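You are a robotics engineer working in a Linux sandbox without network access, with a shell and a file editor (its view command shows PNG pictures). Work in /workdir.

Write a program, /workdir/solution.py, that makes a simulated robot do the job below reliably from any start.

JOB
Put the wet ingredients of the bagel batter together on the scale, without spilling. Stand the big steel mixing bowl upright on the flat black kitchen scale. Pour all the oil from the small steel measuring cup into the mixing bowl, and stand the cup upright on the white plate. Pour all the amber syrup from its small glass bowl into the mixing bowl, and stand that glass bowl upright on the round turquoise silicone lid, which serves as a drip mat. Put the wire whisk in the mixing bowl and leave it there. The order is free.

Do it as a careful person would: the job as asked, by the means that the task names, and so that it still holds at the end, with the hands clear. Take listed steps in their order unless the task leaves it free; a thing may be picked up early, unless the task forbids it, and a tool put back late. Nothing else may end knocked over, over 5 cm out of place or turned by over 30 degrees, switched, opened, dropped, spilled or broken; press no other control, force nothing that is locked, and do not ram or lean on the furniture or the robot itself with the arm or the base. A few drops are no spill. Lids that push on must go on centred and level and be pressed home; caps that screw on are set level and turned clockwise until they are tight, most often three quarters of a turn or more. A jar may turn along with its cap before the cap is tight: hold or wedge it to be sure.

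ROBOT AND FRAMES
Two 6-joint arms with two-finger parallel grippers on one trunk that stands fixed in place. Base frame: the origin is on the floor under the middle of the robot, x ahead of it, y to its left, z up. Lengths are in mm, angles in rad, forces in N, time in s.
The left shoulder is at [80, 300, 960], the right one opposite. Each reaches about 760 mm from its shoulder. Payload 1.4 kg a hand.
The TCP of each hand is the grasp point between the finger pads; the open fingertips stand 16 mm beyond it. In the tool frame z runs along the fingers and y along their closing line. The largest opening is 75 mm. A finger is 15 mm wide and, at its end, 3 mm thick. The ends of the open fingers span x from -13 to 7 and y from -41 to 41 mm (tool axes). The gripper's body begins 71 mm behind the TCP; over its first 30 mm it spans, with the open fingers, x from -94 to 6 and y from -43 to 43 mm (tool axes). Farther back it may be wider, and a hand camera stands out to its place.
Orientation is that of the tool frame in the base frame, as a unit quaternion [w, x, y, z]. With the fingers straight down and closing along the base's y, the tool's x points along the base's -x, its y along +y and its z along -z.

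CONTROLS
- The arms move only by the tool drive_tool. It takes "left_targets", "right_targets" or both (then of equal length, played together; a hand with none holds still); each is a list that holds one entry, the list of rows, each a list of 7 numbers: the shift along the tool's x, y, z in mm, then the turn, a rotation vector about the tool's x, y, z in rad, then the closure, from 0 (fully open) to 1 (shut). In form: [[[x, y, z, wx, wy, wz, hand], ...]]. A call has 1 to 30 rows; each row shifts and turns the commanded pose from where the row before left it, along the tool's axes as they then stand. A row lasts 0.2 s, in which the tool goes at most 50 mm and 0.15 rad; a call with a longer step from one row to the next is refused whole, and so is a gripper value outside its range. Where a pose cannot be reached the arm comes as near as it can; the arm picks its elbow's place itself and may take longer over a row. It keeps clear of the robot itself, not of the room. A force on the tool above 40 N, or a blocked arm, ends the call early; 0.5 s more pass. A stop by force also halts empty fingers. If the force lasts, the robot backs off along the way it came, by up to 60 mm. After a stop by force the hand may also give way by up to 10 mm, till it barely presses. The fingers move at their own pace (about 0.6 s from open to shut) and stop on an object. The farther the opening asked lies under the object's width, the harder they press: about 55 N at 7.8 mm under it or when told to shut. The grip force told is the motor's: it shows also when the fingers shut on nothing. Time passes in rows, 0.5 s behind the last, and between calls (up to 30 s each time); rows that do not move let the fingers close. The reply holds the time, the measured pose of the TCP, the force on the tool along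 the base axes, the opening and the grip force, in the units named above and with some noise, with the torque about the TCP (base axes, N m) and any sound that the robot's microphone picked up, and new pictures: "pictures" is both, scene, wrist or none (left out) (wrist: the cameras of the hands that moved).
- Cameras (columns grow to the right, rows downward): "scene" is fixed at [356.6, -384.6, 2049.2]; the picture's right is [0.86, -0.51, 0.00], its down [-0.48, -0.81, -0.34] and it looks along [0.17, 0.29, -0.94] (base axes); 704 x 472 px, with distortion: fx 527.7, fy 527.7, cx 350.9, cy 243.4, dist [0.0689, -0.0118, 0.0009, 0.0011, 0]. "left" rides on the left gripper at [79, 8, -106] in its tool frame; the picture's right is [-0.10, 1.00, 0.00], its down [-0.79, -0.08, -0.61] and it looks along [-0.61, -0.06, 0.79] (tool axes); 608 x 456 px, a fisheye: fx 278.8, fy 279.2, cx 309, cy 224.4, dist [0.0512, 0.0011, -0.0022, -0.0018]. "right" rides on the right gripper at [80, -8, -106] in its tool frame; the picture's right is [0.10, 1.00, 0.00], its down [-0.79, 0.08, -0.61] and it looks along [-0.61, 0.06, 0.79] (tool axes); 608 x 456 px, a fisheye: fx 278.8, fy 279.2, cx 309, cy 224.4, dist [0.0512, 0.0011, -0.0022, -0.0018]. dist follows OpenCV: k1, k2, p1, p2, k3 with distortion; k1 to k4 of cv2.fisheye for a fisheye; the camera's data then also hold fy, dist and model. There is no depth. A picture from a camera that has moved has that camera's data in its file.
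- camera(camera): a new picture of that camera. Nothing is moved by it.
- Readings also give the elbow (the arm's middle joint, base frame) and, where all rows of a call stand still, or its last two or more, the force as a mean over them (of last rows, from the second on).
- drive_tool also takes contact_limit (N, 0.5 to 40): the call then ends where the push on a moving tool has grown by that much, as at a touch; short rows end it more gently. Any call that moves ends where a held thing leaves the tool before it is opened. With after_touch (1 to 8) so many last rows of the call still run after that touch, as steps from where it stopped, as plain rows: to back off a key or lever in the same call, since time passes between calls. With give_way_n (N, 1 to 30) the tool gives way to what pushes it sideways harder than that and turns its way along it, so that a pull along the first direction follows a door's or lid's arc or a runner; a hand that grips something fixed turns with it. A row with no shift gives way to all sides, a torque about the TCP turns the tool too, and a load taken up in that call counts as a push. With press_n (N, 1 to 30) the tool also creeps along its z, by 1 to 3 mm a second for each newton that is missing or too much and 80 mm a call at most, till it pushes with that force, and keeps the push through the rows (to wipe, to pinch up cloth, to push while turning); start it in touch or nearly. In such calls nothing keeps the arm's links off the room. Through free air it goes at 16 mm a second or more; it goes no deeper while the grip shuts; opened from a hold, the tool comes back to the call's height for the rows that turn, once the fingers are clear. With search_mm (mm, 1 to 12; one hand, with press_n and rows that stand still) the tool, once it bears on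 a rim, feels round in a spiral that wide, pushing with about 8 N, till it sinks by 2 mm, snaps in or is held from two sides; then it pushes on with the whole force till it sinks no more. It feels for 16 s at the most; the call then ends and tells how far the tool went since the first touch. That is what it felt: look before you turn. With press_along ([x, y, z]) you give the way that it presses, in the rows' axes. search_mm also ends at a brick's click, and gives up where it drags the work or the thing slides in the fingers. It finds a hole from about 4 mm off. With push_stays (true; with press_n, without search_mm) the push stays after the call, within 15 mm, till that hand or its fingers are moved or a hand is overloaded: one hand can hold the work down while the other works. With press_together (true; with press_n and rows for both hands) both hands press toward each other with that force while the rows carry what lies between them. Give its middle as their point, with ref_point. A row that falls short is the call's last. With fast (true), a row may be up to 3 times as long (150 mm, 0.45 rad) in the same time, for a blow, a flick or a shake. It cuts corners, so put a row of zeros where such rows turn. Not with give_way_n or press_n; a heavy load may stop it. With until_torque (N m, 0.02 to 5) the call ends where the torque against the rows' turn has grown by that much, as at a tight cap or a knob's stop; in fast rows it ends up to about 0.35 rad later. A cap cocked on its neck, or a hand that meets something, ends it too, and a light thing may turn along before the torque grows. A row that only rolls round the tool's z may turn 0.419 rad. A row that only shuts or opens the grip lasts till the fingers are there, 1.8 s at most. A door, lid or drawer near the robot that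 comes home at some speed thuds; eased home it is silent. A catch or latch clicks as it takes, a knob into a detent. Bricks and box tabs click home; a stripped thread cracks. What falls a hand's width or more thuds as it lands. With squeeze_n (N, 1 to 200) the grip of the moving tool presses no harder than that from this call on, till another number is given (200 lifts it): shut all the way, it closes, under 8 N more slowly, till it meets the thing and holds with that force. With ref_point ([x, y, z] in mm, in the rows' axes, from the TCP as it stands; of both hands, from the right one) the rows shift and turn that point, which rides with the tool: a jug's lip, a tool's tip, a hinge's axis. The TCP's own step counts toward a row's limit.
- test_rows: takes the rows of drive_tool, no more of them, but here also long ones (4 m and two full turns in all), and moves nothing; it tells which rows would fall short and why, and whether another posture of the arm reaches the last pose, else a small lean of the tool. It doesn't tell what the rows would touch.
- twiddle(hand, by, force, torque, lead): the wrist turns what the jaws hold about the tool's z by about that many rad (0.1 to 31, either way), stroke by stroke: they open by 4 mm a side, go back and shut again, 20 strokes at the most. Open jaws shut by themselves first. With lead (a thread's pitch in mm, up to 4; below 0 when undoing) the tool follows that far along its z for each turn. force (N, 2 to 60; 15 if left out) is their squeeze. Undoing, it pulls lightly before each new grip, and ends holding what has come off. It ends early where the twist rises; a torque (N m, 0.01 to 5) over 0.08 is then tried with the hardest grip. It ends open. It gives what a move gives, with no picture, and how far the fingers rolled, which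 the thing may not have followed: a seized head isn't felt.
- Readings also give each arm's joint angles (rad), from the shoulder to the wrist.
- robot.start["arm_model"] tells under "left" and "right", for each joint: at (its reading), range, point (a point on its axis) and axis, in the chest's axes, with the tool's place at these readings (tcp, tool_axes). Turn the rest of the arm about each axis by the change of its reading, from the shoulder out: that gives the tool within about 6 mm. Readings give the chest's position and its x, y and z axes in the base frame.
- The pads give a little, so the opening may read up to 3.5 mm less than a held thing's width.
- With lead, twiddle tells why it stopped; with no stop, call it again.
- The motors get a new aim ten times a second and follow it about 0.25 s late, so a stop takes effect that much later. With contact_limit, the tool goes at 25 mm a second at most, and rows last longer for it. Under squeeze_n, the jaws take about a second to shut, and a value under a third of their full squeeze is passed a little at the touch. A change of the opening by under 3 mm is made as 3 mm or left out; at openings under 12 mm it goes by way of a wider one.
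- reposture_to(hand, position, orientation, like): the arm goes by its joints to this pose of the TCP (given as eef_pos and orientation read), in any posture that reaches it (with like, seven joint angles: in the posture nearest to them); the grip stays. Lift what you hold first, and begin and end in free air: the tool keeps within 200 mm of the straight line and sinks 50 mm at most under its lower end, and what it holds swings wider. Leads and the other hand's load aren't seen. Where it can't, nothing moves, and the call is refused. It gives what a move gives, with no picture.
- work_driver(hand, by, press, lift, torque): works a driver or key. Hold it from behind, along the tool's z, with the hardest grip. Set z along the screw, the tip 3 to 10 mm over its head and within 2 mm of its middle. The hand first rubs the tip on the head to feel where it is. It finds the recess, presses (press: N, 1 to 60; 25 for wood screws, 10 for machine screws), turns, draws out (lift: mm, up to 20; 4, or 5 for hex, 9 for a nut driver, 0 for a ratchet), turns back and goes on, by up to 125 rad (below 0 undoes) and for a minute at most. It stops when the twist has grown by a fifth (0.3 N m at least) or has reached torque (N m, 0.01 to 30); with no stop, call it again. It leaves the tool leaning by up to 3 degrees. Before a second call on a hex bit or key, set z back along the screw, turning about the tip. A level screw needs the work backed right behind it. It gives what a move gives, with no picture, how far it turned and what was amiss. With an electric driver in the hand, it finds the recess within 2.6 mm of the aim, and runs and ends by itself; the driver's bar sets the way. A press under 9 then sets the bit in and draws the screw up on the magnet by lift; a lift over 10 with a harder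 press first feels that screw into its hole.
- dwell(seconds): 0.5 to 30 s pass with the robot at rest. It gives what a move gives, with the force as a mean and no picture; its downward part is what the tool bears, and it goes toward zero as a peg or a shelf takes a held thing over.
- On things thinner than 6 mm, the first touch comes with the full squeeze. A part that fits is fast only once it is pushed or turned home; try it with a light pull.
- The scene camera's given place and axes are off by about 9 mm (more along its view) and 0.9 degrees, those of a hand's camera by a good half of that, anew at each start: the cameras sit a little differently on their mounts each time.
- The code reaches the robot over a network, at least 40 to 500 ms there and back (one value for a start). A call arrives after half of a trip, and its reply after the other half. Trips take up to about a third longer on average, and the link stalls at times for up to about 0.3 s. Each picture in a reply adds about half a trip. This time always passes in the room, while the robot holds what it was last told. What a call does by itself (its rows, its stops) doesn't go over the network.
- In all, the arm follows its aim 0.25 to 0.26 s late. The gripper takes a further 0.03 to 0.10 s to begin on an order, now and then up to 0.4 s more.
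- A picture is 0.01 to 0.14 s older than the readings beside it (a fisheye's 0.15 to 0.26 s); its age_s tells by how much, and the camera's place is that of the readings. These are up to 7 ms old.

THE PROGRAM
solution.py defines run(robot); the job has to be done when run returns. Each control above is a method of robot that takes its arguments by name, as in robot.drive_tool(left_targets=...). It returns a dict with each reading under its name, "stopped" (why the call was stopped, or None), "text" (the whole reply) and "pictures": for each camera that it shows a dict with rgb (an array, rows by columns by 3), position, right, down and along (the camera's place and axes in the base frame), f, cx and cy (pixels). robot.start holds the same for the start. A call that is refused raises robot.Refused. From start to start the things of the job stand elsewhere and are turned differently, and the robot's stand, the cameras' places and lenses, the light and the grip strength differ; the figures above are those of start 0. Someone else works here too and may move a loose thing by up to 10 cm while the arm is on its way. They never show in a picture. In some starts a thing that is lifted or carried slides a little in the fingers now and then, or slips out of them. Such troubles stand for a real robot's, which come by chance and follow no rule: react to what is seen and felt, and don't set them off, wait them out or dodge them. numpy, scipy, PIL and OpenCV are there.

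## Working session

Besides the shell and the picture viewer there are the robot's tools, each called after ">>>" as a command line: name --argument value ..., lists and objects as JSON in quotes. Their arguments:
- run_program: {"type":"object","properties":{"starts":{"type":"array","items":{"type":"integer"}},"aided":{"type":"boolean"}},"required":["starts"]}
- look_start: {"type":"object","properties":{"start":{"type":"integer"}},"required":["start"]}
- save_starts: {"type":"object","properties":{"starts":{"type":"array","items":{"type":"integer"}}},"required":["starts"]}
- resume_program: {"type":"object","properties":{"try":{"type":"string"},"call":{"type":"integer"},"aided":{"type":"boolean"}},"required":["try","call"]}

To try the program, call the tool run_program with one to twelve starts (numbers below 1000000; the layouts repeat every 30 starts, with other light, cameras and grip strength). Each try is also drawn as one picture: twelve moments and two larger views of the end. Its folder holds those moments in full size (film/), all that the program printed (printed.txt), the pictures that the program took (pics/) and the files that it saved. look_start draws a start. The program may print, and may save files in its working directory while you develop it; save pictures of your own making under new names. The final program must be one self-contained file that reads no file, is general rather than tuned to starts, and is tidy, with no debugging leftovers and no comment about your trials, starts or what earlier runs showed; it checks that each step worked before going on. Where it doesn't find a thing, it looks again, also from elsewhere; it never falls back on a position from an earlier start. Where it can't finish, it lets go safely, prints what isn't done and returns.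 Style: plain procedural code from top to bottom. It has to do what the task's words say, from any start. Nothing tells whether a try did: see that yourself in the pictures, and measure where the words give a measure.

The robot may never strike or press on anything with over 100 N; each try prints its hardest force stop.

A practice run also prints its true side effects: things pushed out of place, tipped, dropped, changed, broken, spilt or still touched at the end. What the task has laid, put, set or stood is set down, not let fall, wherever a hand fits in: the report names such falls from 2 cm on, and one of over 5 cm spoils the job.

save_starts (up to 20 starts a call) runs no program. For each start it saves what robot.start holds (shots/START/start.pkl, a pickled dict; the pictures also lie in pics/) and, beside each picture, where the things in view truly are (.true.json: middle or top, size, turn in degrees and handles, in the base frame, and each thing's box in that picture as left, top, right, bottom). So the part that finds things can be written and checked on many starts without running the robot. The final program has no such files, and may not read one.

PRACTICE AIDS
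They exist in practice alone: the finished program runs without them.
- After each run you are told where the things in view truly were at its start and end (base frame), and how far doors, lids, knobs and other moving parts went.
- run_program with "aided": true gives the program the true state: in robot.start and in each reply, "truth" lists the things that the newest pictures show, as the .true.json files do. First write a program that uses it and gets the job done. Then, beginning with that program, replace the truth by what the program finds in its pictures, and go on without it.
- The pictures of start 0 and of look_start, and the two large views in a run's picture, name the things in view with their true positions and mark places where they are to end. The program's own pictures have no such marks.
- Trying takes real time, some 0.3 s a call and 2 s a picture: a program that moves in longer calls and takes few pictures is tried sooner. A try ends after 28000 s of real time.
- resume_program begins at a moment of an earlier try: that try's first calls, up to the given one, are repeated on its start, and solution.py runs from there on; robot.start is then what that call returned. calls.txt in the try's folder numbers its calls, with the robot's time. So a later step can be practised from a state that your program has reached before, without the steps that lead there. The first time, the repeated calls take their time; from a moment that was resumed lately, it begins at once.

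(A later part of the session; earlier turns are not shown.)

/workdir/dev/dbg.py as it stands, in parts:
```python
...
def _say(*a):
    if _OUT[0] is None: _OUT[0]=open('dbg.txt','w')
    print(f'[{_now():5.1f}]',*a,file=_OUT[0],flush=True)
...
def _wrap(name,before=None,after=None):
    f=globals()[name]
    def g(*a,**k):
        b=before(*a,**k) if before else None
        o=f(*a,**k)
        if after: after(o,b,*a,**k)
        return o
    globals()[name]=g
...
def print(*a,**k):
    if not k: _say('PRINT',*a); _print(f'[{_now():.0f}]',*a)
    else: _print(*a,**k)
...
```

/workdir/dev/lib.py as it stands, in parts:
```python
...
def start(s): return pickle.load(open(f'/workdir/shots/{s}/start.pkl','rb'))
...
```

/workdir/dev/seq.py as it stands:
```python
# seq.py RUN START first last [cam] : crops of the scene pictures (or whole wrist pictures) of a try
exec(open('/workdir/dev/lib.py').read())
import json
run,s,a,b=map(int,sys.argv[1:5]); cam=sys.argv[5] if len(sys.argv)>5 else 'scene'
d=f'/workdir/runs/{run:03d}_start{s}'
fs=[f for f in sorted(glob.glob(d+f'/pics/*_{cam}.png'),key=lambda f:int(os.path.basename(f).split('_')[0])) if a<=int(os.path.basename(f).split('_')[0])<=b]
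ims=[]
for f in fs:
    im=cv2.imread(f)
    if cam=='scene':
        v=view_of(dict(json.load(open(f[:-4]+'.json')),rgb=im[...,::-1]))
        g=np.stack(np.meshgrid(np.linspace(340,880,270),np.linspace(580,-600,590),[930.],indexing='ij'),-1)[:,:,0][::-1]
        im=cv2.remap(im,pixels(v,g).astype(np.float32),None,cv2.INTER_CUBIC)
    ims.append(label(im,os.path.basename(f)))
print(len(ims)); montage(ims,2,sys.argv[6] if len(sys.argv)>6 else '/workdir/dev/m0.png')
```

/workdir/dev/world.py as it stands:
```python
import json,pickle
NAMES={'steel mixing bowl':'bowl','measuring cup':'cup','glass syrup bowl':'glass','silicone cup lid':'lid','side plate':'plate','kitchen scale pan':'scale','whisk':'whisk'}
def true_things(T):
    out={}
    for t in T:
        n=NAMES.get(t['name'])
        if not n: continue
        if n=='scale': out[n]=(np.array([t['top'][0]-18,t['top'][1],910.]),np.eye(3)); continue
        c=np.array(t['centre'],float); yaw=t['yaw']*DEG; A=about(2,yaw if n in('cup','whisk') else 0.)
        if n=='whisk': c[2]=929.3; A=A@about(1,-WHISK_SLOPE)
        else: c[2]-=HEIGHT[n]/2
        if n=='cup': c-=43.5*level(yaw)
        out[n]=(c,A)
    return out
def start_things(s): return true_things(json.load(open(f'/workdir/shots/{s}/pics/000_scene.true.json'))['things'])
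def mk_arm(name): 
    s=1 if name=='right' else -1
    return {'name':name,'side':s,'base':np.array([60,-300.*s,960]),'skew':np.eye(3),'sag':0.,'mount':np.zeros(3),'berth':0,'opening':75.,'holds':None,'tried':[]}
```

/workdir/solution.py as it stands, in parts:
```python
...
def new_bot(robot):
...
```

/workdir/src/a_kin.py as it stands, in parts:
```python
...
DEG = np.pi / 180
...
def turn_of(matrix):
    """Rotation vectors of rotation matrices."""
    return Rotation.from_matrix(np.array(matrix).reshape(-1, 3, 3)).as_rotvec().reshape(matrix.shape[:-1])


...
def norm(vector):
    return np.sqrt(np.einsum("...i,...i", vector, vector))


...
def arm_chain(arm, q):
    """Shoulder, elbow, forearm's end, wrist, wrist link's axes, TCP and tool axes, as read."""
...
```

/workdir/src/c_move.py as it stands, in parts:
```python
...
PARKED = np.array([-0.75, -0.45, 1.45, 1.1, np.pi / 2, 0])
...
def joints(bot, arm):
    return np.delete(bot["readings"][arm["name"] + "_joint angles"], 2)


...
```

View /workdir/runs/073_start374/film.png

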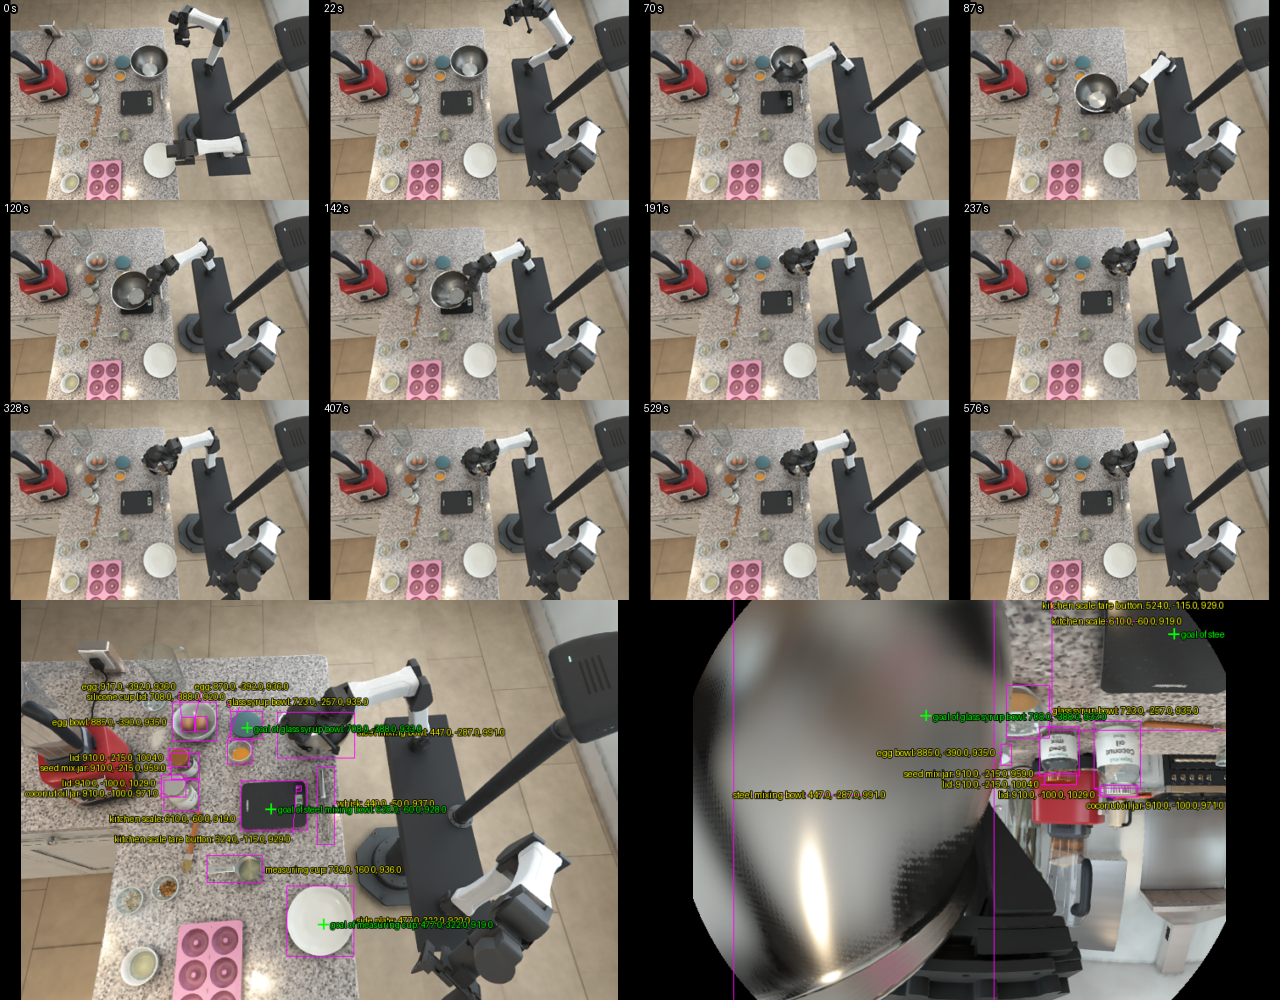

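```bash
cd /workdir && head -40 runs/073_start374/calls.txt && ls runs/073_start374/pics runs/073_start374/film | head -60
```

```text
1 4.8 s drive_tool
2 5.9 s drive_tool
3 6.7 s drive_tool
4 8.1 s drive_tool
5 8.9 s reposture_to
6 12.9 s drive_tool
7 14.0 s drive_tool
8 14.8 s drive_tool
9 16.0 s drive_tool
10 16.9 s reposture_to
11 17.0 s camera
12 21.9 s camera
13 44.0 s drive_tool
14 50.9 s drive_tool
15 51.0 s camera
16 52.6 s drive_tool
17 63.6 s drive_tool
18 64.8 s drive_tool
19 65.0 s camera
20 67.3 s drive_tool
21 69.1 s drive_tool
22 70.3 s drive_tool
23 71.4 s drive_tool
24 72.4 s drive_tool
25 74.4 s drive_tool
26 77.5 s drive_tool
27 78.4 s drive_tool
28 80.9 s camera
29 81.3 s camera
30 87.2 s drive_tool
31 88.7 s drive_tool
32 90.1 s drive_tool
33 90.9 s drive_tool
34 93.7 s camera
35 97.2 s drive_tool
36 98.7 s drive_tool
37 100.1 s drive_tool
38 101.3 s drive_tool
39 102.6 s drive_tool
40 103.8 s drive_tool
runs/073_start374/film:
00_0s.png
01_22s.png
02_70s.png
03_87s.png
04_120s.png
05_142s.png
06_191s.png
07_237s.png
08_328s.png
09_407s.png
10_529s.png
11_576s.png

runs/073_start374/pics:
000_left.json
000_left.png
000_right.json
000_right.png
000_scene.json
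000_scene.png
004_left.json
004_left.png
010_right.json
010_right.png
013_scene.json
013_scene.png
014_scene.json
014_scene.png
019_scene.json
019_scene.png
020_right.json
020_right.png
024_scene.json
024_scene.png
034_right.json
034_right.png
035_scene.json
035_scene.png
036_scene.json
036_scene.png
041_right.json
041_right.png
042_scene.json
042_scene.png
056_scene.json
056_scene.png
061_right.json
061_right.png
062_scene.json
062_scene.png
075_scene.json
075_scene.png
082_right.json
082_right.png
083_scene.json
083_scene.png
```

>>> save_starts --starts '[374]'

```text
shots/374: start.pkl, pics/000_scene.true.json, pics/000_right.true.json, pics/000_left.true.json
```

```bash
cd /workdir && sed -n 28,130p runs/073_start374/calls.txt | tr '\n' ';'; echo; cat dev/mk.sh; ls dev; python3 dev/seq.py 73 374 20 90 scene
```

```text
28 80.9 s camera;29 81.3 s camera;30 87.2 s drive_tool;31 88.7 s drive_tool;32 90.1 s drive_tool;33 90.9 s drive_tool;34 93.7 s camera;35 97.2 s drive_tool;36 98.7 s drive_tool;37 100.1 s drive_tool;38 101.3 s drive_tool;39 102.6 s drive_tool;40 103.8 s drive_tool;41 105.0 s drive_tool;42 106.1 s drive_tool;43 107.1 s drive_tool;44 108.8 s drive_tool;45 109.6 s reposture_to;46 109.8 s camera;47 113.8 s drive_tool;48 115.3 s drive_tool;49 116.5 s drive_tool;50 117.4 s drive_tool;51 119.9 s camera;52 122.5 s drive_tool;53 124.1 s drive_tool;54 125.8 s drive_tool;55 127.2 s drive_tool;56 128.8 s drive_tool;57 130.1 s drive_tool;58 131.2 s drive_tool;59 132.3 s drive_tool;60 133.3 s drive_tool;61 134.2 s reposture_to;62 134.3 s camera;63 137.4 s drive_tool;64 139.1 s drive_tool;65 140.6 s drive_tool;66 141.6 s drive_tool;67 142.8 s drive_tool;68 143.7 s drive_tool;69 146.2 s camera;70 149.2 s drive_tool;71 151.3 s drive_tool;72 153.3 s drive_tool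;73 154.9 s drive_tool;74 155.8 s reposture_to;75 162.5 s drive_tool;76 163.6 s drive_tool;77 165.2 s drive_tool;78 166.8 s drive_tool;79 168.1 s drive_tool;80 169.5 s drive_tool;81 170.9 s drive_tool;82 172.2 s drive_tool;83 173.1 s reposture_to;84 174.8 s drive_tool;85 176.4 s drive_tool;86 177.9 s drive_tool;87 179.1 s drive_tool;88 180.3 s drive_tool;89 181.8 s drive_tool;90 183.2 s drive_tool;91 184.5 s drive_tool;92 185.3 s reposture_to;93 187.1 s drive_tool;94 188.7 s drive_tool;95 190.2 s drive_tool;96 191.4 s drive_tool;97 192.8 s drive_tool;98 194.1 s drive_tool;99 195.3 s drive_tool;100 196.8 s drive_tool;101 198.0 s drive_tool;102 199.0 s drive_tool;103 200.7 s drive_tool;104 201.6 s reposture_to;105 203.8 s drive_tool;106 205.4 s drive_tool;107 206.7 s drive_tool;108 207.9 s drive_tool;109 209.1 s drive_tool;110 210.4 s drive_tool;111 211.6 s drive_tool;112 212.8 s drive_tool;113 214.1 s drive_tool;114 215.3 s drive_tool;115 217.2 s drive_tool;116 218.1 s reposture_to;117 220.2 s drive_tool;118 221.8 s drive_tool;119 223.3 s drive_tool;120 224.3 s drive_tool;121 225.6 s drive_tool;122 226.8 s drive_tool;123 228.0 s drive_tool;124 229.1 s drive_tool;125 230.3 s drive_tool;126 232.1 s drive_tool;127 233.0 s reposture_to;128 235.0 s drive_tool;129 236.7 s drive_tool;130 237.9 s drive_tool;
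#!/bin/bash
# mk.sh final | mk.sh [extra files]
cd /workdir
if [ "$1" = final ]; then cat src/*.py > solution.py; else cat src/*.py dev/world.py dev/dbg.py "$@" > solution.py; fi
python3 -m py_compile solution.py && wc -l solution.py
all.txt
base.py
dbg.py
e1.py
e10.py
e11.py
e2.py
e3.py
e4.py
e5.py
e6.py
e7.py
e8.py
e9.py
ed.py
endpics.py
ends.py
fake.py
fits.py
handles.pkl
held.pkl
kin0.py
lib.py
lying.pkl
m0.png
m1.png
m2.png
m3.png
m4.png
m5.png
m6.png
mk.sh
mont.py
o1.txt
o2.txt
p1.py
p2.py
p3.py
p4.py
p5.py
pivots.pkl
reach.py
rect.py
seq.py
show.py
show.sh
t1.py
t10.py
t11.py
t12.py
t13.py
t14.py
t15.py
t16.py
t17.py
t18.py
t19.py
t2.py
t20.py
t21.py
t22.py
t23.py
t24.py
t25.py
t26.py
t27.py
t28.py
t29.py
t3.py
t30.py
t31.py
t32.py
t33.py
t34.py
t35.py
t36.py
t37.py
t38.py
t39.py
t4.py
t40.py
t41.py
t42.py
t43.py
t44.py
t45.py
t46.py
t47.py
t48.py
t49.py
t5.py
t50.py
t51.py
t52.py
t53.py
t54.py
t55.py
t56.py
t57.py
t58.py
t59.py
t6.py
t60.py
t61.py
t62.py
t63.py
t64.py
t65.py
t66.py
t67.py
t68.py
t69.py
t7.py
t70.py
t71.py
t72.py
t8.py
t80.py
t81.py
t82.py
t83.py
t83_13609.pkl
t83_13610.pkl
t84.py
t85.py
t86.py
t87.py
t88.py
t89.py
t9.py
t90.py
t91.py
t92.py
t93.py
whisk_views.pkl
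world.py
z.png
8
```

```bash
cd /workdir && cat dev/p5.py; cat dev/seq.py; cat dev/ed.py; ls src; cat runs/073_start374/pics/041_right.json
```

```text
# ======== probe: a droop that the program is not told of
for _k in ('glass','cup'): STEPS.pop(_k)
DROOP_HEIGHT=HH
def true_hold(bot,arm):
    t=[t for t in TRUTH['raw'] if t['name']=='whisk']
    if not t: return None
    c,h=np.array(t[0]['centre'],float),np.array(t[0]['handles'][0],float); p,A=hand_pose(bot,arm)
    return (c-p)@A,unit(c-h)@A
def snap(bot,arm,tag):
    set_opening(bot,arm,arm['opening'],1,pictures='both'); th=true_hold(bot,arm)
    _say('SNAP',tag,'w',grip_width(bot,arm),bot['readings'][arm['name']+'_gripper_force'],'pivot',th and round(np.arctan2(th[1][2],abs(th[1][0]))/DEG),[(t['centre'],t.get('tilt'),t.get('foot_top_z')) for t in TRUTH['raw'] if NAMES.get(t['name']) in('whisk','bowl')])
_deliver=deliver
def deliver(bot,arm):
    if arm['holds']=='whisk' and DROOP_HEIGHT:
        keep=arm['aim']; snap(bot,arm,'lift')
        q=plan_aloft(bot['things'],arm,arm['taken from'],DROOP_HEIGHT); follow(bot,arm,q,0.4); settle(bot,arm,q,5)
        for f in (30,16,11,8,5,3): set_opening(bot,arm,0,6,squeeze_n=f)
        set_opening(bot,arm,0,8,squeeze_n=200); follow(bot,arm,keep,0.35); snap(bot,arm,'drooped')
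    _deliver(bot,arm)
_wrap('let_go',before=lambda bot,arm:arm['holds']=='whisk' and snap(bot,arm,'before release'),after=lambda o,b,bot,arm:b is None and snap(bot,arm,'after release'))
def _seed(o,b,r):
    T=true_things(r.start.get('truth') or [])
    if 'bowl' in T and T['bowl'][0][2]>915: o['things'].update(bowl=T['bowl'],scale=T['scale'])
_wrap('new_bot',after=_seed)
# seq.py RUN START first last [cam] : crops of the scene pictures (or whole wrist pictures) of a try
exec(open('/workdir/dev/lib.py').read())
import json
run,s,a,b=map(int,sys.argv[1:5]); cam=sys.argv[5] if len(sys.argv)>5 else 'scene'
d=f'/workdir/runs/{run:03d}_start{s}'
fs=[f for f in sorted(glob.glob(d+f'/pics/*_{cam}.png'),key=lambda f:int(os.path.basename(f).split('_')[0])) if a<=int(os.path.basename(f).split('_')[0])<=b]
ims=[]
for f in fs:
    im=cv2.imread(f)
    if cam=='scene':
        v=view_of(dict(json.load(open(f[:-4]+'.json')),rgb=im[...,::-1]))
        g=np.stack(np.meshgrid(np.linspace(340,880,270),np.linspace(580,-600,590),[930.],indexing='ij'),-1)[:,:,0][::-1]
        im=cv2.remap(im,pixels(v,g).astype(np.float32),None,cv2.INTER_CUBIC)
    ims.append(label(im,os.path.basename(f)))
print(len(ims)); montage(ims,2,sys.argv[6] if len(sys.argv)>6 else '/workdir/dev/m0.png')
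def sub(path, old, new):
    path='/workdir/src/'+path if '/' not in path else path
    s=open(path).read()
    assert s.count(old)==1, (path, old[:60], s.count(old))
    open(path,'w').write(s.replace(old,new))
def cut(path, start, end, new):
    path='/workdir/src/'+path if '/' not in path else path
    s=open(path).read(); i=s.index(start); j=s.index(end,i) if end else len(s)
    open(path,'w').write(s[:i]+new+s[j:])
a_kin.py
b_geo.py
c_move.py
d_cam.py
e_scene.py
f_plan.py
g_job.py
{"position": [440.8, -6.9, 1069.3], "right": [-0.3774, 0.8205, -0.4294], "down": [-0.3973, 0.2754, 0.8755], "along": [0.8365, 0.501, 0.222], "f": 278.8, "cx": 309.0, "cy": 224.4, "fy": 279.2, "dist": [0.0512, 0.0011, -0.0022, -0.0018], "model": "fisheye", "age_s": 0.214}
```

```bash
cd /workdir && cat dev/dbg.py; cat dev/world.py | head -60; cat dev/show.sh
```

```text
# ======== debug layer
np.set_printoptions(precision=1,suppress=True,linewidth=200)
LOG=[]; BOT=[None]; TRUTH={}
def _now(): return BOT[0]['readings']['time'] if BOT[0] else 0
_OUT=[None]
def _say(*a):
    if _OUT[0] is None: _OUT[0]=open('dbg.txt','w')
    print(f'[{_now():5.1f}]',*a,file=_OUT[0],flush=True)
def _moved(raw):
    held=[a['holds'] for a in BOT[0]['arms']] if BOT[0] else []
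    for n,p in true_things(raw).items():
        o=TRUTH.get('T',{}).get(n)
        if o is not None and n not in held and norm(p[0]-o[0])>4: _say('  ** TRUE MOVE',n,(p[0]-o[0]).round(),'to',p[0].round(),_tiltof(raw,n))
def _tiltof(raw,name):
    for t in raw:
        if NAMES.get(t['name'])==name: return {k:v for k,v in t.items() if k not in('name','box','size','handles','centre','top')}
class _Robot:
    def __init__(s,r): s.r=r; s.start=r.start; s.Refused=r.Refused; s.n=0
    def __getattr__(s,n):
        def f(**k):
            o=getattr(s.r,n)(**k); s.n+=1
            if o.get('truth') and o.get('pictures'):
                _moved(o['truth']); TRUTH['raw']=o['truth']; TRUTH['T']=dict(TRUTH.get('T',{}),**true_things(o['truth']))
            if o.get('stopped'): _say('STOPPED',n,o['stopped'])
            return o
        return f
def _wrap(name,before=None,after=None):
    f=globals()[name]
    def g(*a,**k):
        b=before(*a,**k) if before else None
        o=f(*a,**k)
        if after: after(o,b,*a,**k)
        return o
    globals()[name]=g
def _err(name,pose):
    T=TRUTH.get('T',{})
    return (pose[0]-T[name][0]).round() if name in T else ''
def _tilt(name):
    for t in TRUTH.get('raw',[]):
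        if NAMES.get(t['name'])==name: return {k:v for k,v in t.items() if k not in('name','box','size','handles','centre','top')}
LAST={}
def _pack(v): return dict({k:x for k,x in v.items() if k!='lab'},shown=np.packbits(v['shown']>0))
def _fit(o,b,view,name,guess,spread,pivot=None,samples=0):
    LAST['score']=o[1]
    if view['model']=='fisheye':
        LOG.append({'kind':'fit','t':_now(),'view':_pack(view),'name':name,'guess':guess,'spread':spread,'pivot':pivot,'pose':o[0],'score':o[1],'truth':TRUTH.get('T')})
_wrap('fit_pose',after=_fit)
def _sv(o,b,bot):
    LOG.append({'kind':'scene','t':_now(),'view':_pack(o),'things':dict(bot['things']),'arms':[dict(a) for a in bot['arms']],'readings':{k:v for k,v in bot['readings'].items() if k not in('pictures',)},'truth':TRUTH.get('T')})
_wrap('scene_view',after=_sv)
_wrap('find_by_surface',after=lambda o,b,*a:LAST.update(match=o[1]))
_wrap('find_by_rim',after=lambda o,b,*a:_say('    rim',round(o[1],2)))
_wrap('find_whisk',after=lambda o,b,*a:LAST.update(match=o[1]))
def _find(o,b,bot,view,cues,name):
    old=bot['things'].get(name)
    _say('  find',view['model'][:4],name,f"match {LAST['match']:.2f}",'NONE' if o is None else f"edge {LAST.get('score',0):.2f} at {o[0].round()} err {_err(name,o)} moved {'' if old is None else (o[0]-old[0]).round()}")
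_wrap('find',after=_find)
def _sight(o,b,bot,arm,name,*a):
    _say('  sight',name,f"{LAST['score']:.2f} shift",(bot['things'][name][0]-b).round(),'skew',turn_of(arm['skew'])/DEG,f"sag {arm['sag']:.1f}",'err',_err(name,bot['things'][name]))
_wrap('sight',before=lambda bot,arm,name,*a:bot['things'][name][0],after=_sight)
def _fh(o,b,view,guess,*a):
    T=TRUTH.get('T',{}).get('whisk'); g=lambda p:p[0]+p[1]@WHISK_GRIP
    _say('  handle',f"{o[1]:.2f} shift",((g(o[0])-g(guess))@guess[1])[:2].round(),'err',((g(o[0])-g(T))@T[1])[:2].round() if T else '')
    LOG.append({'kind':'handle','t':_now(),'view':_pack(view),'name':'whisk','guess':guess,'pose':o[0],'score':o[1],'truth':TRUTH.get('T')})
_wrap('fit_handle',after=_fh)
_wrap('find_bar',after=lambda o,b,v,hub,edge,sh:len(sh)>1 and _say('    leaning',round(o[1],2)))
def _mh(o,b,bot,arm):
    if arm['holds']=='whisk': return
    p=thing_pose(arm['hold'],hand_pose(bot,arm)); p0=thing_pose(b,hand_pose(bot,arm))
    _say('  hold',arm['holds'],f"{LAST['score']:.2f} w {grip_width(bot,arm)} d {grip_depth(arm):.0f} change",(arm['hold'][0]-b[0]).round(),(turn_of(arm['hold'][1]@b[1].T)/DEG).round(),'err before',_err(arm['holds'],p0),'after',_err(arm['holds'],p),f"tilt {tilt_of(p0[1])/DEG:.0f}->{tilt_of(p[1])/DEG:.0f}",_tilt(arm['holds']))
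_wrap('measure_hold',before=lambda bot,arm:arm['hold'],after=_mh)
_wrap('choose_grip',after=lambda o,b,arms,things,name:_say('GRIP',name,round(o[0],1),*([o[1]['name'],o[2],(o[3][:4]/DEG).round()] if o[1] else [])))
_wrap('make_way',after=lambda o,b,bot:'spot' in bot['things'] and _say('SPOT',bot['things']['spot'][0]))
_wrap('new_bot',after=lambda o,b,r:BOT.__setitem__(0,o))
_wrap('calibrate_mount',after=lambda o,b,bot,arm:_say('mount',arm['name'],arm['mount']))
def _settle(o,b,bot,arm,goal,*a):
    p,w=hand_pose(bot,arm),tool_pose(arm,goal)
    _say('  settle',bot['robot'].n-b,'calls, off',(p[0]-w[0]),f"{norm(turn_of(p[1].T@w[1]))/DEG:.1f} deg")
_wrap('settle',before=lambda bot,*a:bot['robot'].n,after=_settle)
_wrap('lower',before=lambda bot,*a:bot['robot'].n,after=lambda o,b,bot,arm,h,*a:_say('  lower',bot['robot'].n-b,f"calls, left {hand_pose(bot,arm)[0][2]-h:.1f} lag {hand_pose(bot,arm)[0][2]-tool_pose(arm,arm['aim'])[0][2]:.1f}"))
def _anchor(bot,arm,q):
    if q is not PARKED: _say('  ANCHOR aim',(arm['aim']/DEG).round(),'read',(q/DEG).round(),bot['readings']['text'][:900])
_wrap('anchor',before=_anchor)
_wrap('check_place',before=lambda bot,name:_say('  CHECK',name))
_wrap('let_go',before=lambda bot,arm:_say('  width',grip_width(bot,arm)))
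for _n in ('take','pour','put','let_go','park','look_from_hands'):
    _wrap(_n,before=(lambda n:lambda bot,*a:_say(n.upper(),*[x if isinstance(x,str) else x['name'] for x in a],'call',bot['robot'].n))(_n))
_print=print
def print(*a,**k):
    if not k: _say('PRINT',*a); _print(f'[{_now():.0f}]',*a)
    else: _print(*a,**k)
_run=run
def run(robot):
    try: _run(_Robot(robot))
    finally: pickle.dump(LOG,open('log.pkl','wb'))
_wrap('plan_pour',after=lambda o,b,things,arm:arm is not None and any(arm is a for a in BOT[0]['arms']) and _say('  pour plan off',round(o[1])))
import json,pickle
NAMES={'steel mixing bowl':'bowl','measuring cup':'cup','glass syrup bowl':'glass','silicone cup lid':'lid','side plate':'plate','kitchen scale pan':'scale','whisk':'whisk'}
def true_things(T):
    out={}
    for t in T:
        n=NAMES.get(t['name'])
        if not n: continue
        if n=='scale': out[n]=(np.array([t['top'][0]-18,t['top'][1],910.]),np.eye(3)); continue
        c=np.array(t['centre'],float); yaw=t['yaw']*DEG; A=about(2,yaw if n in('cup','whisk') else 0.)
        if n=='whisk': c[2]=929.3; A=A@about(1,-WHISK_SLOPE)
        else: c[2]-=HEIGHT[n]/2
        if n=='cup': c-=43.5*level(yaw)
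        out[n]=(c,A)
    return out
def start_things(s): return true_things(json.load(open(f'/workdir/shots/{s}/pics/000_scene.true.json'))['things'])
def mk_arm(name): 
    s=1 if name=='right' else -1
    return {'name':name,'side':s,'base':np.array([60,-300.*s,960]),'skew':np.eye(3),'sag':0.,'mount':np.zeros(3),'berth':0,'opening':75.,'holds':None,'tried':[]}
#!/bin/bash
# show.sh RUN START [from] [to]
grep -a "^\[" /workdir/runs/$(printf %03d $1)_start$2/dbg.txt | cut -c1-185 | awk -v a=${3:-0} -v b=${4:-9999} '/^\[/{t=substr($0,2,index($0,"]")-2)+0} t>=a&&t<=b' | awk '/CHECK/{c=1;next} /find/{if(c||/NONE/)print; c=0; next} / rim /{next} {print}' | grep -v "PARK\|mount" | sed "s/'foot_top_z'//; s/err before/eb/"
```

View /workdir/dev/m0.png

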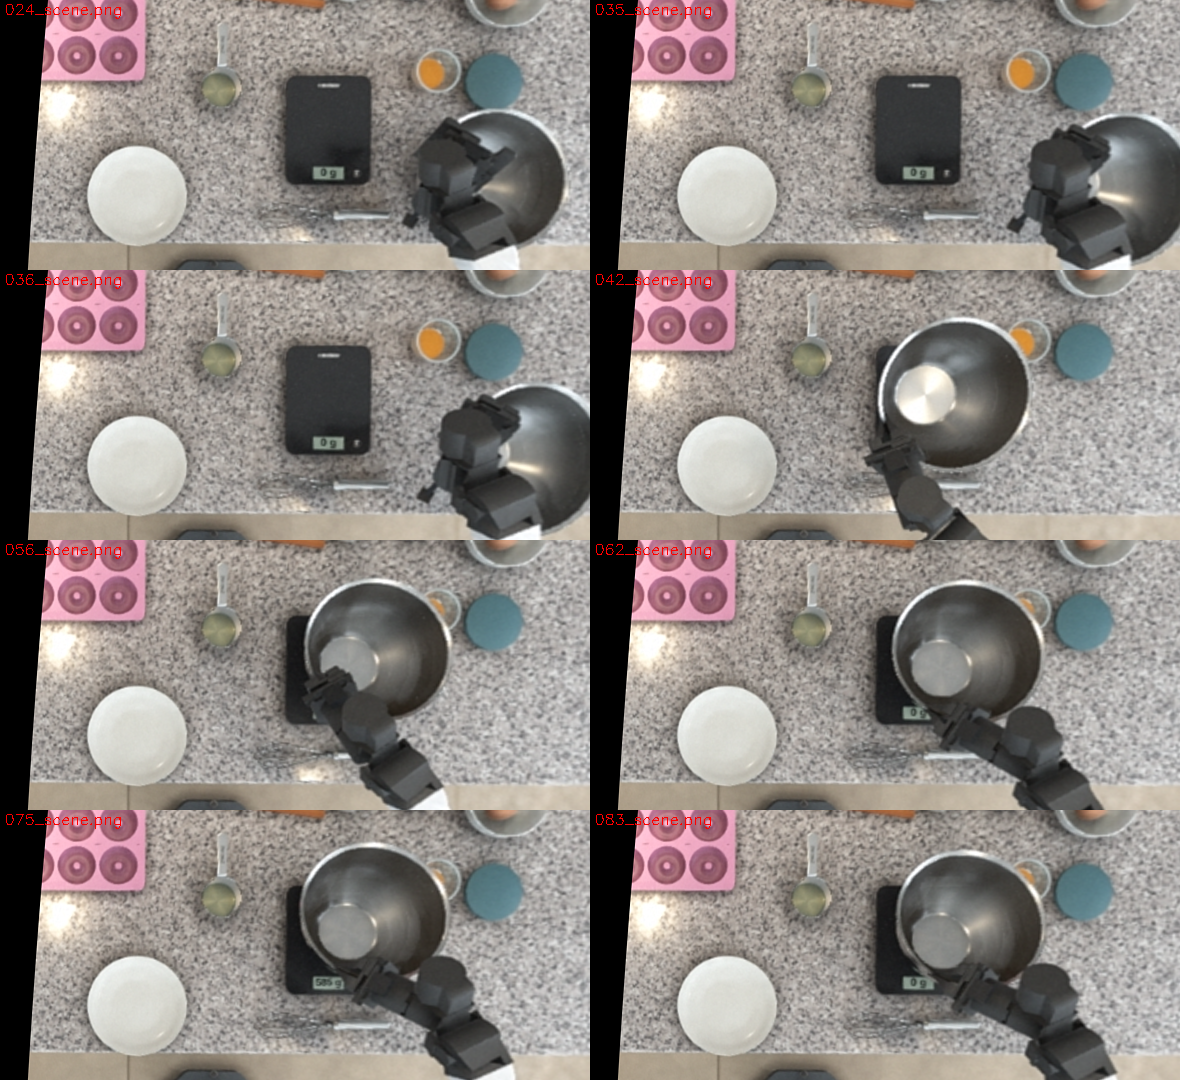

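```bash
cd /workdir && cat > dev/p6.py <<'EOF'


# ======== probe: the lag between command and reading after each call; ends after a few setbacks
_N=[0]
def _lag(o,b,bot,arm,path,**k):
    if arm['holds']:
        q=joints(bot,arm); p,A=arm_chain(arm,q)[5:]; P,B=arm_chain(arm,arm['aim'])[5:]
        _say('    lag',bot['robot'].n,'q',(q/DEG).round(),'aim-q',((arm['aim']-q)/DEG),'mm',round(norm(p-P)),'deg',round(norm(turn_of(A.T@B))/DEG,1),'F',bot['readings'][arm['name']+'_wrist_force'],'T',[float(x) for x in bot['readings'][arm['name']+'_ft_torque']])
_wrap('drive',after=_lag)
def _cnt(bot,arm,q):
    if q is not PARKED:
        _N[0]+=1
        if _N[0]>4: raise SystemExit
_wrap('anchor',before=_cnt)
_wrap('set_down',before=lambda *a:_say('SET DOWN'))
EOF
dev/mk.sh dev/p6.py
```

```text
1585 solution.py
```

>>> run_program --starts '[374]' --aided true

```text
start 374: the program ran to its end; ended at 482 s after 186 calls; force stops 0; side effects: none; picture: runs/075_start374/film.png
truly, at the start (base frame, mm): steel mixing bowl middle [510.0, -320.0, 972.0], turned -90.0 degrees; kitchen scale pan top [628.0, -60.0, 928.0], turned -90.0 degrees; measuring cup middle [732.0, 160.0, 936.0], turned 0.0 degrees; side plate middle [477.0, 322.0, 920.0], turned 76.0 degrees; glass syrup bowl middle [723.0, -257.0, 935.0], turned -20.0 degrees; silicone cup lid middle [708.0, -388.0, 920.0], turned -1.0 degrees; whisk middle [440.0, -50.0, 937.0], turned 90.0 degrees; baking unit top drawer middle [609.0, 250.0, 723.0], slid to 0.0 (shut 0.0, open 380.0)
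truly, at the end (base frame, mm): steel mixing bowl middle [632.0, -42.0, 990.0], turned -83.0 degrees; kitchen scale pan top [628.0, -60.0, 928.0], turned -90.0 degrees; measuring cup middle [515.0, 313.0, 942.0], turned -11.0 degrees; side plate middle [477.0, 322.0, 920.0], turned 77.0 degrees; glass syrup bowl middle [697.0, -389.0, 955.0], turned -13.0 degrees; silicone cup lid middle [708.0, -388.0, 920.0], turned -1.0 degrees; whisk middle [626.0, -97.0, 1025.0], turned 92.0 degrees
truly, parts that move: baking unit top drawer slides from 0 (shut) to 380 (open) mm: 0 at the start, 0 to 0 on the way, 0 at the end; kitchen scale tare button slides from 0 (shut) to 2 (open) mm: -0 at the start, -0 to -0 on the way, -0 at the end
[482] All four steps are done.
```

```bash
cd /workdir && dev/mk.sh final; dev/show.sh 75 374 40 130 | cut -c1-200
```

```text
1454 solution.py
[ 48.7]   find radi bowl match 0.66 edge 0.69 at [ 516. -335.  910.] err [  6. -15.   0.] moved [0. 0. 0.]
[ 50.2]   sight bowl 0.53 shift [-10.  15.   0.] skew [-0.9  1.3 -1.9] sag 1.9 err [-5. -1.  0.]
[ 61.5]   settle 1 calls, off [-1.  -0.2  2.4] 0.4 deg
[ 61.5]   find radi bowl match 0.67 edge 0.70 at [ 508. -321.  910.] err [-2. -1.  0.] moved [ 2. -0.  0.]
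[ 65.5]   settle 2 calls, off [ 0.5 -0.1  0.4] 0.3 deg
[ 69.6]   lower 3 calls, left -0.1 lag 0.6
[ 71.6]     lag 25 q [ 18.  -7. 123.   7.  99. -16.] aim-q [-0.1  0.1 -0.4 -2.6  1.3 -1.5] mm 15 deg 3.4 F [-0.9, -0.6, 0.0] T [0.36, 0.01, 0.01]
[ 74.8]     lag 26 q [ 18. -13. 110.  23.  98. -15.] aim-q [ 0.1 -0.6 -1.9 -2.8  1.8 -2.3] mm 30 deg 5.6 F [-3.6, -1.2, -7.0] T [0.44, 0.09, 0.02]
[ 75.6]     lag 27 q [ 18. -13. 110.  23.  98. -15.] aim-q [ 0.1 -0.6 -1.9 -2.8  1.8 -2.3] mm 30 deg 5.6 F [-2.4, -0.4, -6.0] T [0.44, 0.1, 0.0]
[ 75.6]   hold bowl 0.61 w 13.7 d 29 change [-14. -43. -14.] [  5.   3. -10.] eb [-11.  17. -37.] after [ -3. -17.  -5.] tilt 3->9 {'yaw': -90.0, 'tilt': 15, : [973.
[ 75.6] PUT right call 28
[ 83.9]     lag 30 q [ 40.  39.  46.  31. 112.   6.] aim-q [ 0.1 -0.6 -1.3 -2.5  2.  -1.9] mm 26 deg 4.5 F [-4.5, -5.2, -5.7] T [0.4, 0.11, 0.04]
[ 85.3]     lag 31 q [ 40.  42.  45.  29. 114.   5.] aim-q [ 0.1 -0.2 -1.9 -3.   2.2 -2.5] mm 29 deg 5.1 F [-4.7, -3.3, -4.2] T [0.41, 0.23, 0.05]
[ 85.3]   settle 1 calls, off [-2.6 -0.7 -1.6] 0.7 deg
[ 86.1]     lag 32 q [ 40.  42.  45.  29. 114.   5.] aim-q [ 0.1 -0.2 -1.9 -3.   2.2 -2.5] mm 29 deg 5.1 F [-3.5, -4.4, -4.8] T [0.43, 0.21, 0.04]
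[ 86.1]   hold bowl 0.56 w 13.7 d 26 change [18. -7.  4.] [-3.  5.  4.] eb [-1. -1. -6.] after [ -2. -11. -23.] tilt 5->8 {'yaw': -90.0, 'tilt': 9, : [959.0, 1130.0]
[ 86.1] SET DOWN
[ 91.1]     lag 34 q [ 44.  44.  50.  19. 120.  -0.] aim-q [ 0.2 -0.8 -0.3 -2.7  2.4 -2.7] mm 22 deg 4.0 F [1.1, 0.5, -1.5] T [0.47, 0.25, 0.09]
[ 92.3]     lag 35 q [ 44.  44.  52.  19. 121.  -1.] aim-q [ 0.2 -1.4 -0.3 -2.5  2.2 -2.6] mm 28 deg 4.2 F [2.5, 2.6, -0.5] T [0.43, 0.23, 0.04]
[ 93.5]     lag 36 q [ 44.  44.  52.  19. 121.  -1.] aim-q [ 0.  -2.2 -0.4 -2.5  1.9 -2.5] mm 37 deg 4.7 F [8.7, 8.8, -0.5] T [0.33, 0.18, 0.03]
[ 94.8]     lag 37 q [ 44.  44.  51.  19. 121.  -1.] aim-q [ 0.  -2.8 -0.  -2.7  1.7 -2.4] mm 40 deg 5.0 F [3.1, 2.8, -3.4] T [0.43, 0.13, 0.01]
[ 94.8]   settle 4 calls, off [ 0.7 -0.  -1.3] 0.3 deg
[ 96.2]     lag 38 q [ 44.  44.  52.  18. 121.  -1.] aim-q [-0.1 -1.3 -0.9 -2.   1.7 -2.4] mm 30 deg 4.0 F [1.4, 1.3, -2.0] T [0.41, 0.17, -0.02]
[ 97.4]     lag 39 q [ 44.  44.  52.  19. 121.  -1.] aim-q [-0.2 -0.6 -1.1 -2.2  1.7 -2.4] mm 24 deg 3.8 F [-7.5, -8.2, -5.8] T [0.4, 0.17, 0.07]
[ 98.7]     lag 40 q [ 44.  44.  53.  19. 121.  -1.] aim-q [ 0.  -0.2 -1.2 -2.1  1.8 -2.4] mm 20 deg 3.5 F [-6.1, -5.8, -3.8] T [0.43, 0.16, -0.02]
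[ 99.7]     lag 41 q [ 44.  45.  52.  19. 121.  -1.] aim-q [ 0.  -1.  -0.1 -3.   1.8 -2.4] mm 24 deg 4.0 F [-4.3, -4.6, -3.7] T [0.44, 0.16, 0.05]
[100.7]     lag 42 q [ 44.  45.  52.  19. 121.  -1.] aim-q [ 0.  -0.8 -0.3 -2.5  1.8 -2.4] mm 20 deg 3.6 F [0.3, 0.7, -0.9] T [0.37, 0.19, 0.07]
[101.8]     lag 43 q [ 44.  46.  52.  19. 121.  -1.] aim-q [-0.1 -0.6 -0.5 -2.2  1.7 -2.4] mm 20 deg 3.5 F [0.2, -0.7, -1.7] T [0.4, 0.2, 0.04]
[101.8]   lower 6 calls, left -0.1 lag -19.3
[104.0]     lag 44 q [ 44.  47.  52.  19. 120.   0.] aim-q [-0.1  0.5  0.  -0.6  0.5 -0.6] mm 4 deg 0.8 F [-2.6, -3.0, 0.1] T [0.06, 0.1, 0.09]
[104.0] LET_GO right call 44
[104.0]   width 13.7
[114.8]   ** TRUE MOVE bowl [  8.  20. -54.] to [633. -42. 928.] {'yaw': -84.0, 'tilt': 0, : [928.0, 1053.0]}
[114.8] GRIP glass 7.5 right 1 [71. 35.  3. -5.]
[114.8] GRIP glass 7.5 right 1 [86. 36.  1. -5.]
[114.8] TAKE glass call 50
[114.8] GRIP glass 7.5 right 1 [71. 35.  3. -5.]
```

```bash
cd /workdir && cat src/*.py > solution.py && cat >> solution.py <<'EOF'


def run(robot):
    bot=new_bot(robot); arm=bot['arms'][1]
    print(robot.start['text']); print(robot.start['stopped'])
    print('q',(joints(bot,arm)/DEG).round(1))
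EOF
```

```text
(no output)
```

>>> resume_program --try "073_start374" --call 35 --aided true

```text
start 374: the program ran to its end; ended at 97 s after 0 calls; force stops 0; side effects: mixing bowl is still touched; picture: runs/076_start374/film.png
truly, at the start (base frame, mm): steel mixing bowl middle [510.0, -320.0, 972.0], turned -90.0 degrees; kitchen scale pan top [628.0, -60.0, 928.0], turned -90.0 degrees; measuring cup middle [732.0, 160.0, 936.0], turned 0.0 degrees; side plate middle [477.0, 322.0, 920.0], turned 76.0 degrees; glass syrup bowl middle [723.0, -257.0, 935.0], turned -20.0 degrees; silicone cup lid middle [708.0, -388.0, 920.0], turned -1.0 degrees; whisk middle [440.0, -50.0, 937.0], turned 90.0 degrees; baking unit top drawer middle [609.0, 250.0, 723.0], slid to 0.0 (shut 0.0, open 380.0)
truly, at the end (base frame, mm): steel mixing bowl middle [622.0, -82.0, 997.0], turned -28.0 degrees; kitchen scale pan top [628.0, -60.0, 928.0], turned -90.0 degrees; measuring cup middle [732.0, 160.0, 936.0], turned 0.0 degrees; side plate middle [477.0, 322.0, 920.0], turned 76.0 degrees; glass syrup bowl middle [723.0, -257.0, 935.0], turned -20.0 degrees; silicone cup lid middle [708.0, -388.0, 920.0], turned -1.0 degrees; whisk middle [440.0, -50.0, 937.0], turned 90.0 degrees; kitchen scale middle [610.0, -60.0, 919.0], turned -90.0 degrees; kitchen scale tare button middle [524.0, -115.0, 929.0], slid to -0.0 (shut 0.0, open 2.0); pastry brush middle [879.0, 46.0, 914.0], turned 82.0 degrees; lid middle [910.0, -100.0, 1029.0], turned -90.0 degrees; coconut oil jar middle [910.0, -100.0, 971.0], turned -90.0 degrees; baking unit top drawer middle [609.0, 250.0, 723.0], slid to 0.0 (shut 0.0, open 380.0); lid middle [910.0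, -215.0, 1004.0], turned -90.0 degrees; seed mix jar middle [910.0, -215.0, 959.0], turned -90.0 degrees; glass onion flake bowl middle [940.0, 200.0, 929.0], turned -90.0 degrees
truly, parts that move: baking unit top drawer slides from 0 (shut) to 380 (open) mm: 0 at the start, 0 to 0 on the way, 0 at the end; kitchen scale tare button slides from 0 (shut) to 2 (open) mm: -0 at the start, -0 to -0 on the way, -0 at the end; bowl cupboard drawer slides from 0 (shut) to 380 (open) mm: 0 at the start, 0 to 0 on the way, 0 at the end
time: 97.2
left_eef_pos: [253.1, 479.6, 1220.9]
left_orientation: [0.462, -0.316, 0.808, 0.183]
left_wrist_force: [-1.0, -0.2, 0.7]
left_ft_torque: [0.01, 0.03, 0.02]
left_grip_width: 75.0
left_gripper_force: 0.1
left_joint angles: [-0.747, -0.45, 0.0, 1.45, 1.101, 1.574, -0.002]
left_elbow: [-10.0, 235.0, 1197.8]
right_eef_pos: [573.9, 20.9, 1068.1]
right_orientation: [0.46, -0.289, 0.839, 0.037]
right_wrist_force: [4.2, 4.9, 2.0]
right_ft_torque: [0.14, 0.1, -0.06]
right_grip_width: 6.1
right_gripper_force: 56.9
right_joint angles: [0.613, 0.763, 0.0, 0.681, 0.749, 1.733, -0.136]
right_elbow: [226.0, -184.1, 1151.0]
right joints allow a turn about the tool's z of: [2.269, -1.92]
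chest position: [0.0, -0.0, 959.9]
chest axes: [[1.0, 0.0, 0.0], [0.0, 1.0, 0.0], [0.0, 0.0, 1.0]]
None
q [35.1 43.7 39.  42.9 99.3 -7.8]
```

>>> resume_program --try "073_start374" --call 43 --aided true

```text
start 374: the program ran to its end; ended at 107 s after 0 calls; force stops 0; side effects: mixing bowl is still touched; picture: runs/077_start374/film.png
truly, at the start (base frame, mm): steel mixing bowl middle [510.0, -320.0, 972.0], turned -90.0 degrees; kitchen scale pan top [628.0, -60.0, 928.0], turned -90.0 degrees; measuring cup middle [732.0, 160.0, 936.0], turned 0.0 degrees; side plate middle [477.0, 322.0, 920.0], turned 76.0 degrees; glass syrup bowl middle [723.0, -257.0, 935.0], turned -20.0 degrees; silicone cup lid middle [708.0, -388.0, 920.0], turned -1.0 degrees; whisk middle [440.0, -50.0, 937.0], turned 90.0 degrees; baking unit top drawer middle [609.0, 250.0, 723.0], slid to 0.0 (shut 0.0, open 380.0)
truly, at the end (base frame, mm): steel mixing bowl middle [623.0, -92.0, 996.0], turned -28.0 degrees; kitchen scale pan top [628.0, -60.0, 928.0], turned -90.0 degrees; measuring cup middle [732.0, 160.0, 936.0], turned 0.0 degrees; side plate middle [477.0, 322.0, 920.0], turned 76.0 degrees; glass syrup bowl middle [723.0, -257.0, 935.0], turned -20.0 degrees; silicone cup lid middle [708.0, -388.0, 920.0], turned -1.0 degrees; whisk middle [440.0, -50.0, 937.0], turned 90.0 degrees; kitchen scale middle [610.0, -60.0, 919.0], turned -90.0 degrees; pastry brush middle [879.0, 46.0, 914.0], turned 82.0 degrees; lid middle [910.0, -100.0, 1029.0], turned -90.0 degrees; coconut oil jar middle [910.0, -100.0, 971.0], turned -90.0 degrees; baking unit top drawer middle [609.0, 250.0, 723.0], slid to 0.0 (shut 0.0, open 380.0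); lid middle [910.0, -215.0, 1004.0], turned -90.0 degrees; seed mix jar middle [910.0, -215.0, 959.0], turned -90.0 degrees; glass onion flake bowl middle [940.0, 200.0, 929.0], turned -90.0 degrees
truly, parts that move: baking unit top drawer slides from 0 (shut) to 380 (open) mm: 0 at the start, 0 to 0 on the way, 0 at the end
time: 107.1
left_eef_pos: [253.1, 479.6, 1220.9]
left_orientation: [0.462, -0.316, 0.808, 0.183]
left_wrist_force: [-0.9, -0.2, 0.6]
left_ft_torque: [0.01, 0.03, 0.02]
left_grip_width: 75.0
left_gripper_force: 0.1
left_joint angles: [-0.747, -0.45, 0.0, 1.45, 1.101, 1.574, -0.002]
left_elbow: [-10.0, 235.0, 1197.8]
right_eef_pos: [572.9, 14.5, 1056.5]
right_orientation: [0.445, -0.277, 0.851, 0.041]
right_wrist_force: [-7.6, -1.7, 2.2]
right_ft_torque: [-0.39, -0.6, 0.02]
right_grip_width: 6.6
right_gripper_force: 56.9
right_joint angles: [0.6, 0.756, 0.0, 0.716, 0.754, 1.724, -0.106]
right_elbow: [226.0, -186.1, 1152.0]
right joints allow a turn about the tool's z of: [2.094, -1.92]
chest position: [-0.1, -0.0, 959.9]
chest axes: [[1.0, 0.0, 0.0002], [0.0, 1.0, -0.0001], [-0.0002, 0.0001, 1.0]]
None
q [34.4 43.3 41.  43.2 98.8 -6.1]
```

>>> resume_program --try "073_start374" --call 44 --aided true

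```text
start 374: the program ran to its end; ended at 109 s after 0 calls; force stops 0; side effects: mixing bowl is still touched; picture: runs/078_start374/film.png
truly, at the start (base frame, mm): steel mixing bowl middle [510.0, -320.0, 972.0], turned -90.0 degrees; kitchen scale pan top [628.0, -60.0, 928.0], turned -90.0 degrees; measuring cup middle [732.0, 160.0, 936.0], turned 0.0 degrees; side plate middle [477.0, 322.0, 920.0], turned 76.0 degrees; glass syrup bowl middle [723.0, -257.0, 935.0], turned -20.0 degrees; silicone cup lid middle [708.0, -388.0, 920.0], turned -1.0 degrees; whisk middle [440.0, -50.0, 937.0], turned 90.0 degrees; baking unit top drawer middle [609.0, 250.0, 723.0], slid to 0.0 (shut 0.0, open 380.0)
truly, at the end (base frame, mm): steel mixing bowl middle [628.0, -94.0, 996.0], turned -28.0 degrees; kitchen scale pan top [628.0, -60.0, 928.0], turned -90.0 degrees; measuring cup middle [732.0, 160.0, 936.0], turned 0.0 degrees; side plate middle [477.0, 322.0, 920.0], turned 76.0 degrees; glass syrup bowl middle [723.0, -257.0, 935.0], turned -20.0 degrees; silicone cup lid middle [708.0, -388.0, 920.0], turned -1.0 degrees; whisk middle [440.0, -50.0, 937.0], turned 90.0 degrees; kitchen scale middle [610.0, -60.0, 919.0], turned -90.0 degrees; pastry brush middle [879.0, 46.0, 914.0], turned 82.0 degrees; lid middle [910.0, -100.0, 1029.0], turned -90.0 degrees; coconut oil jar middle [910.0, -100.0, 971.0], turned -90.0 degrees; baking unit top drawer middle [609.0, 250.0, 723.0], slid to 0.0 (shut 0.0, open 380.0); lid middle [910.0, -215.0, 1004.0], turned -90.0 degrees; seed mix jar middle [910.0, -215.0, 959.0], turned -90.0 degrees; glass onion flake bowl middle [940.0, 200.0, 929.0], turned -90.0 degrees
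truly, parts that move: baking unit top drawer slides from 0 (shut) to 380 (open) mm: 0 at the start, 0 to 0 on the way, 0 at the end
time: 108.8
left_eef_pos: [253.1, 479.6, 1220.9]
left_orientation: [0.462, -0.317, 0.808, 0.183]
left_wrist_force: [-1.0, -0.2, 0.6]
left_ft_torque: [0.01, 0.03, 0.02]
left_grip_width: 75.0
left_gripper_force: 0.1
left_joint angles: [-0.747, -0.45, 0.0, 1.45, 1.101, 1.574, -0.002]
left_elbow: [-10.0, 235.0, 1197.8]
right_eef_pos: [576.3, 15.3, 1051.5]
right_orientation: [0.444, -0.276, 0.852, 0.037]
right_wrist_force: [0.3, 4.7, 10.0]
right_ft_torque: [-0.59, -0.48, -0.13]
right_grip_width: 7.0
right_gripper_force: 56.9
right_joint angles: [0.6, 0.778, 0.0, 0.695, 0.756, 1.733, -0.106]
right_elbow: [229.0, -184.1, 1148.0]
right joints allow a turn about the tool's z of: [2.094, -1.92]
chest position: [-0.2, 0.1, 959.9]
chest axes: [[1.0, 0.0, 0.0003], [0.0, 1.0, -0.0001], [-0.0003, 0.0001, 1.0]]
None
q [34.4 44.6 39.8 43.3 99.3 -6.1]
```

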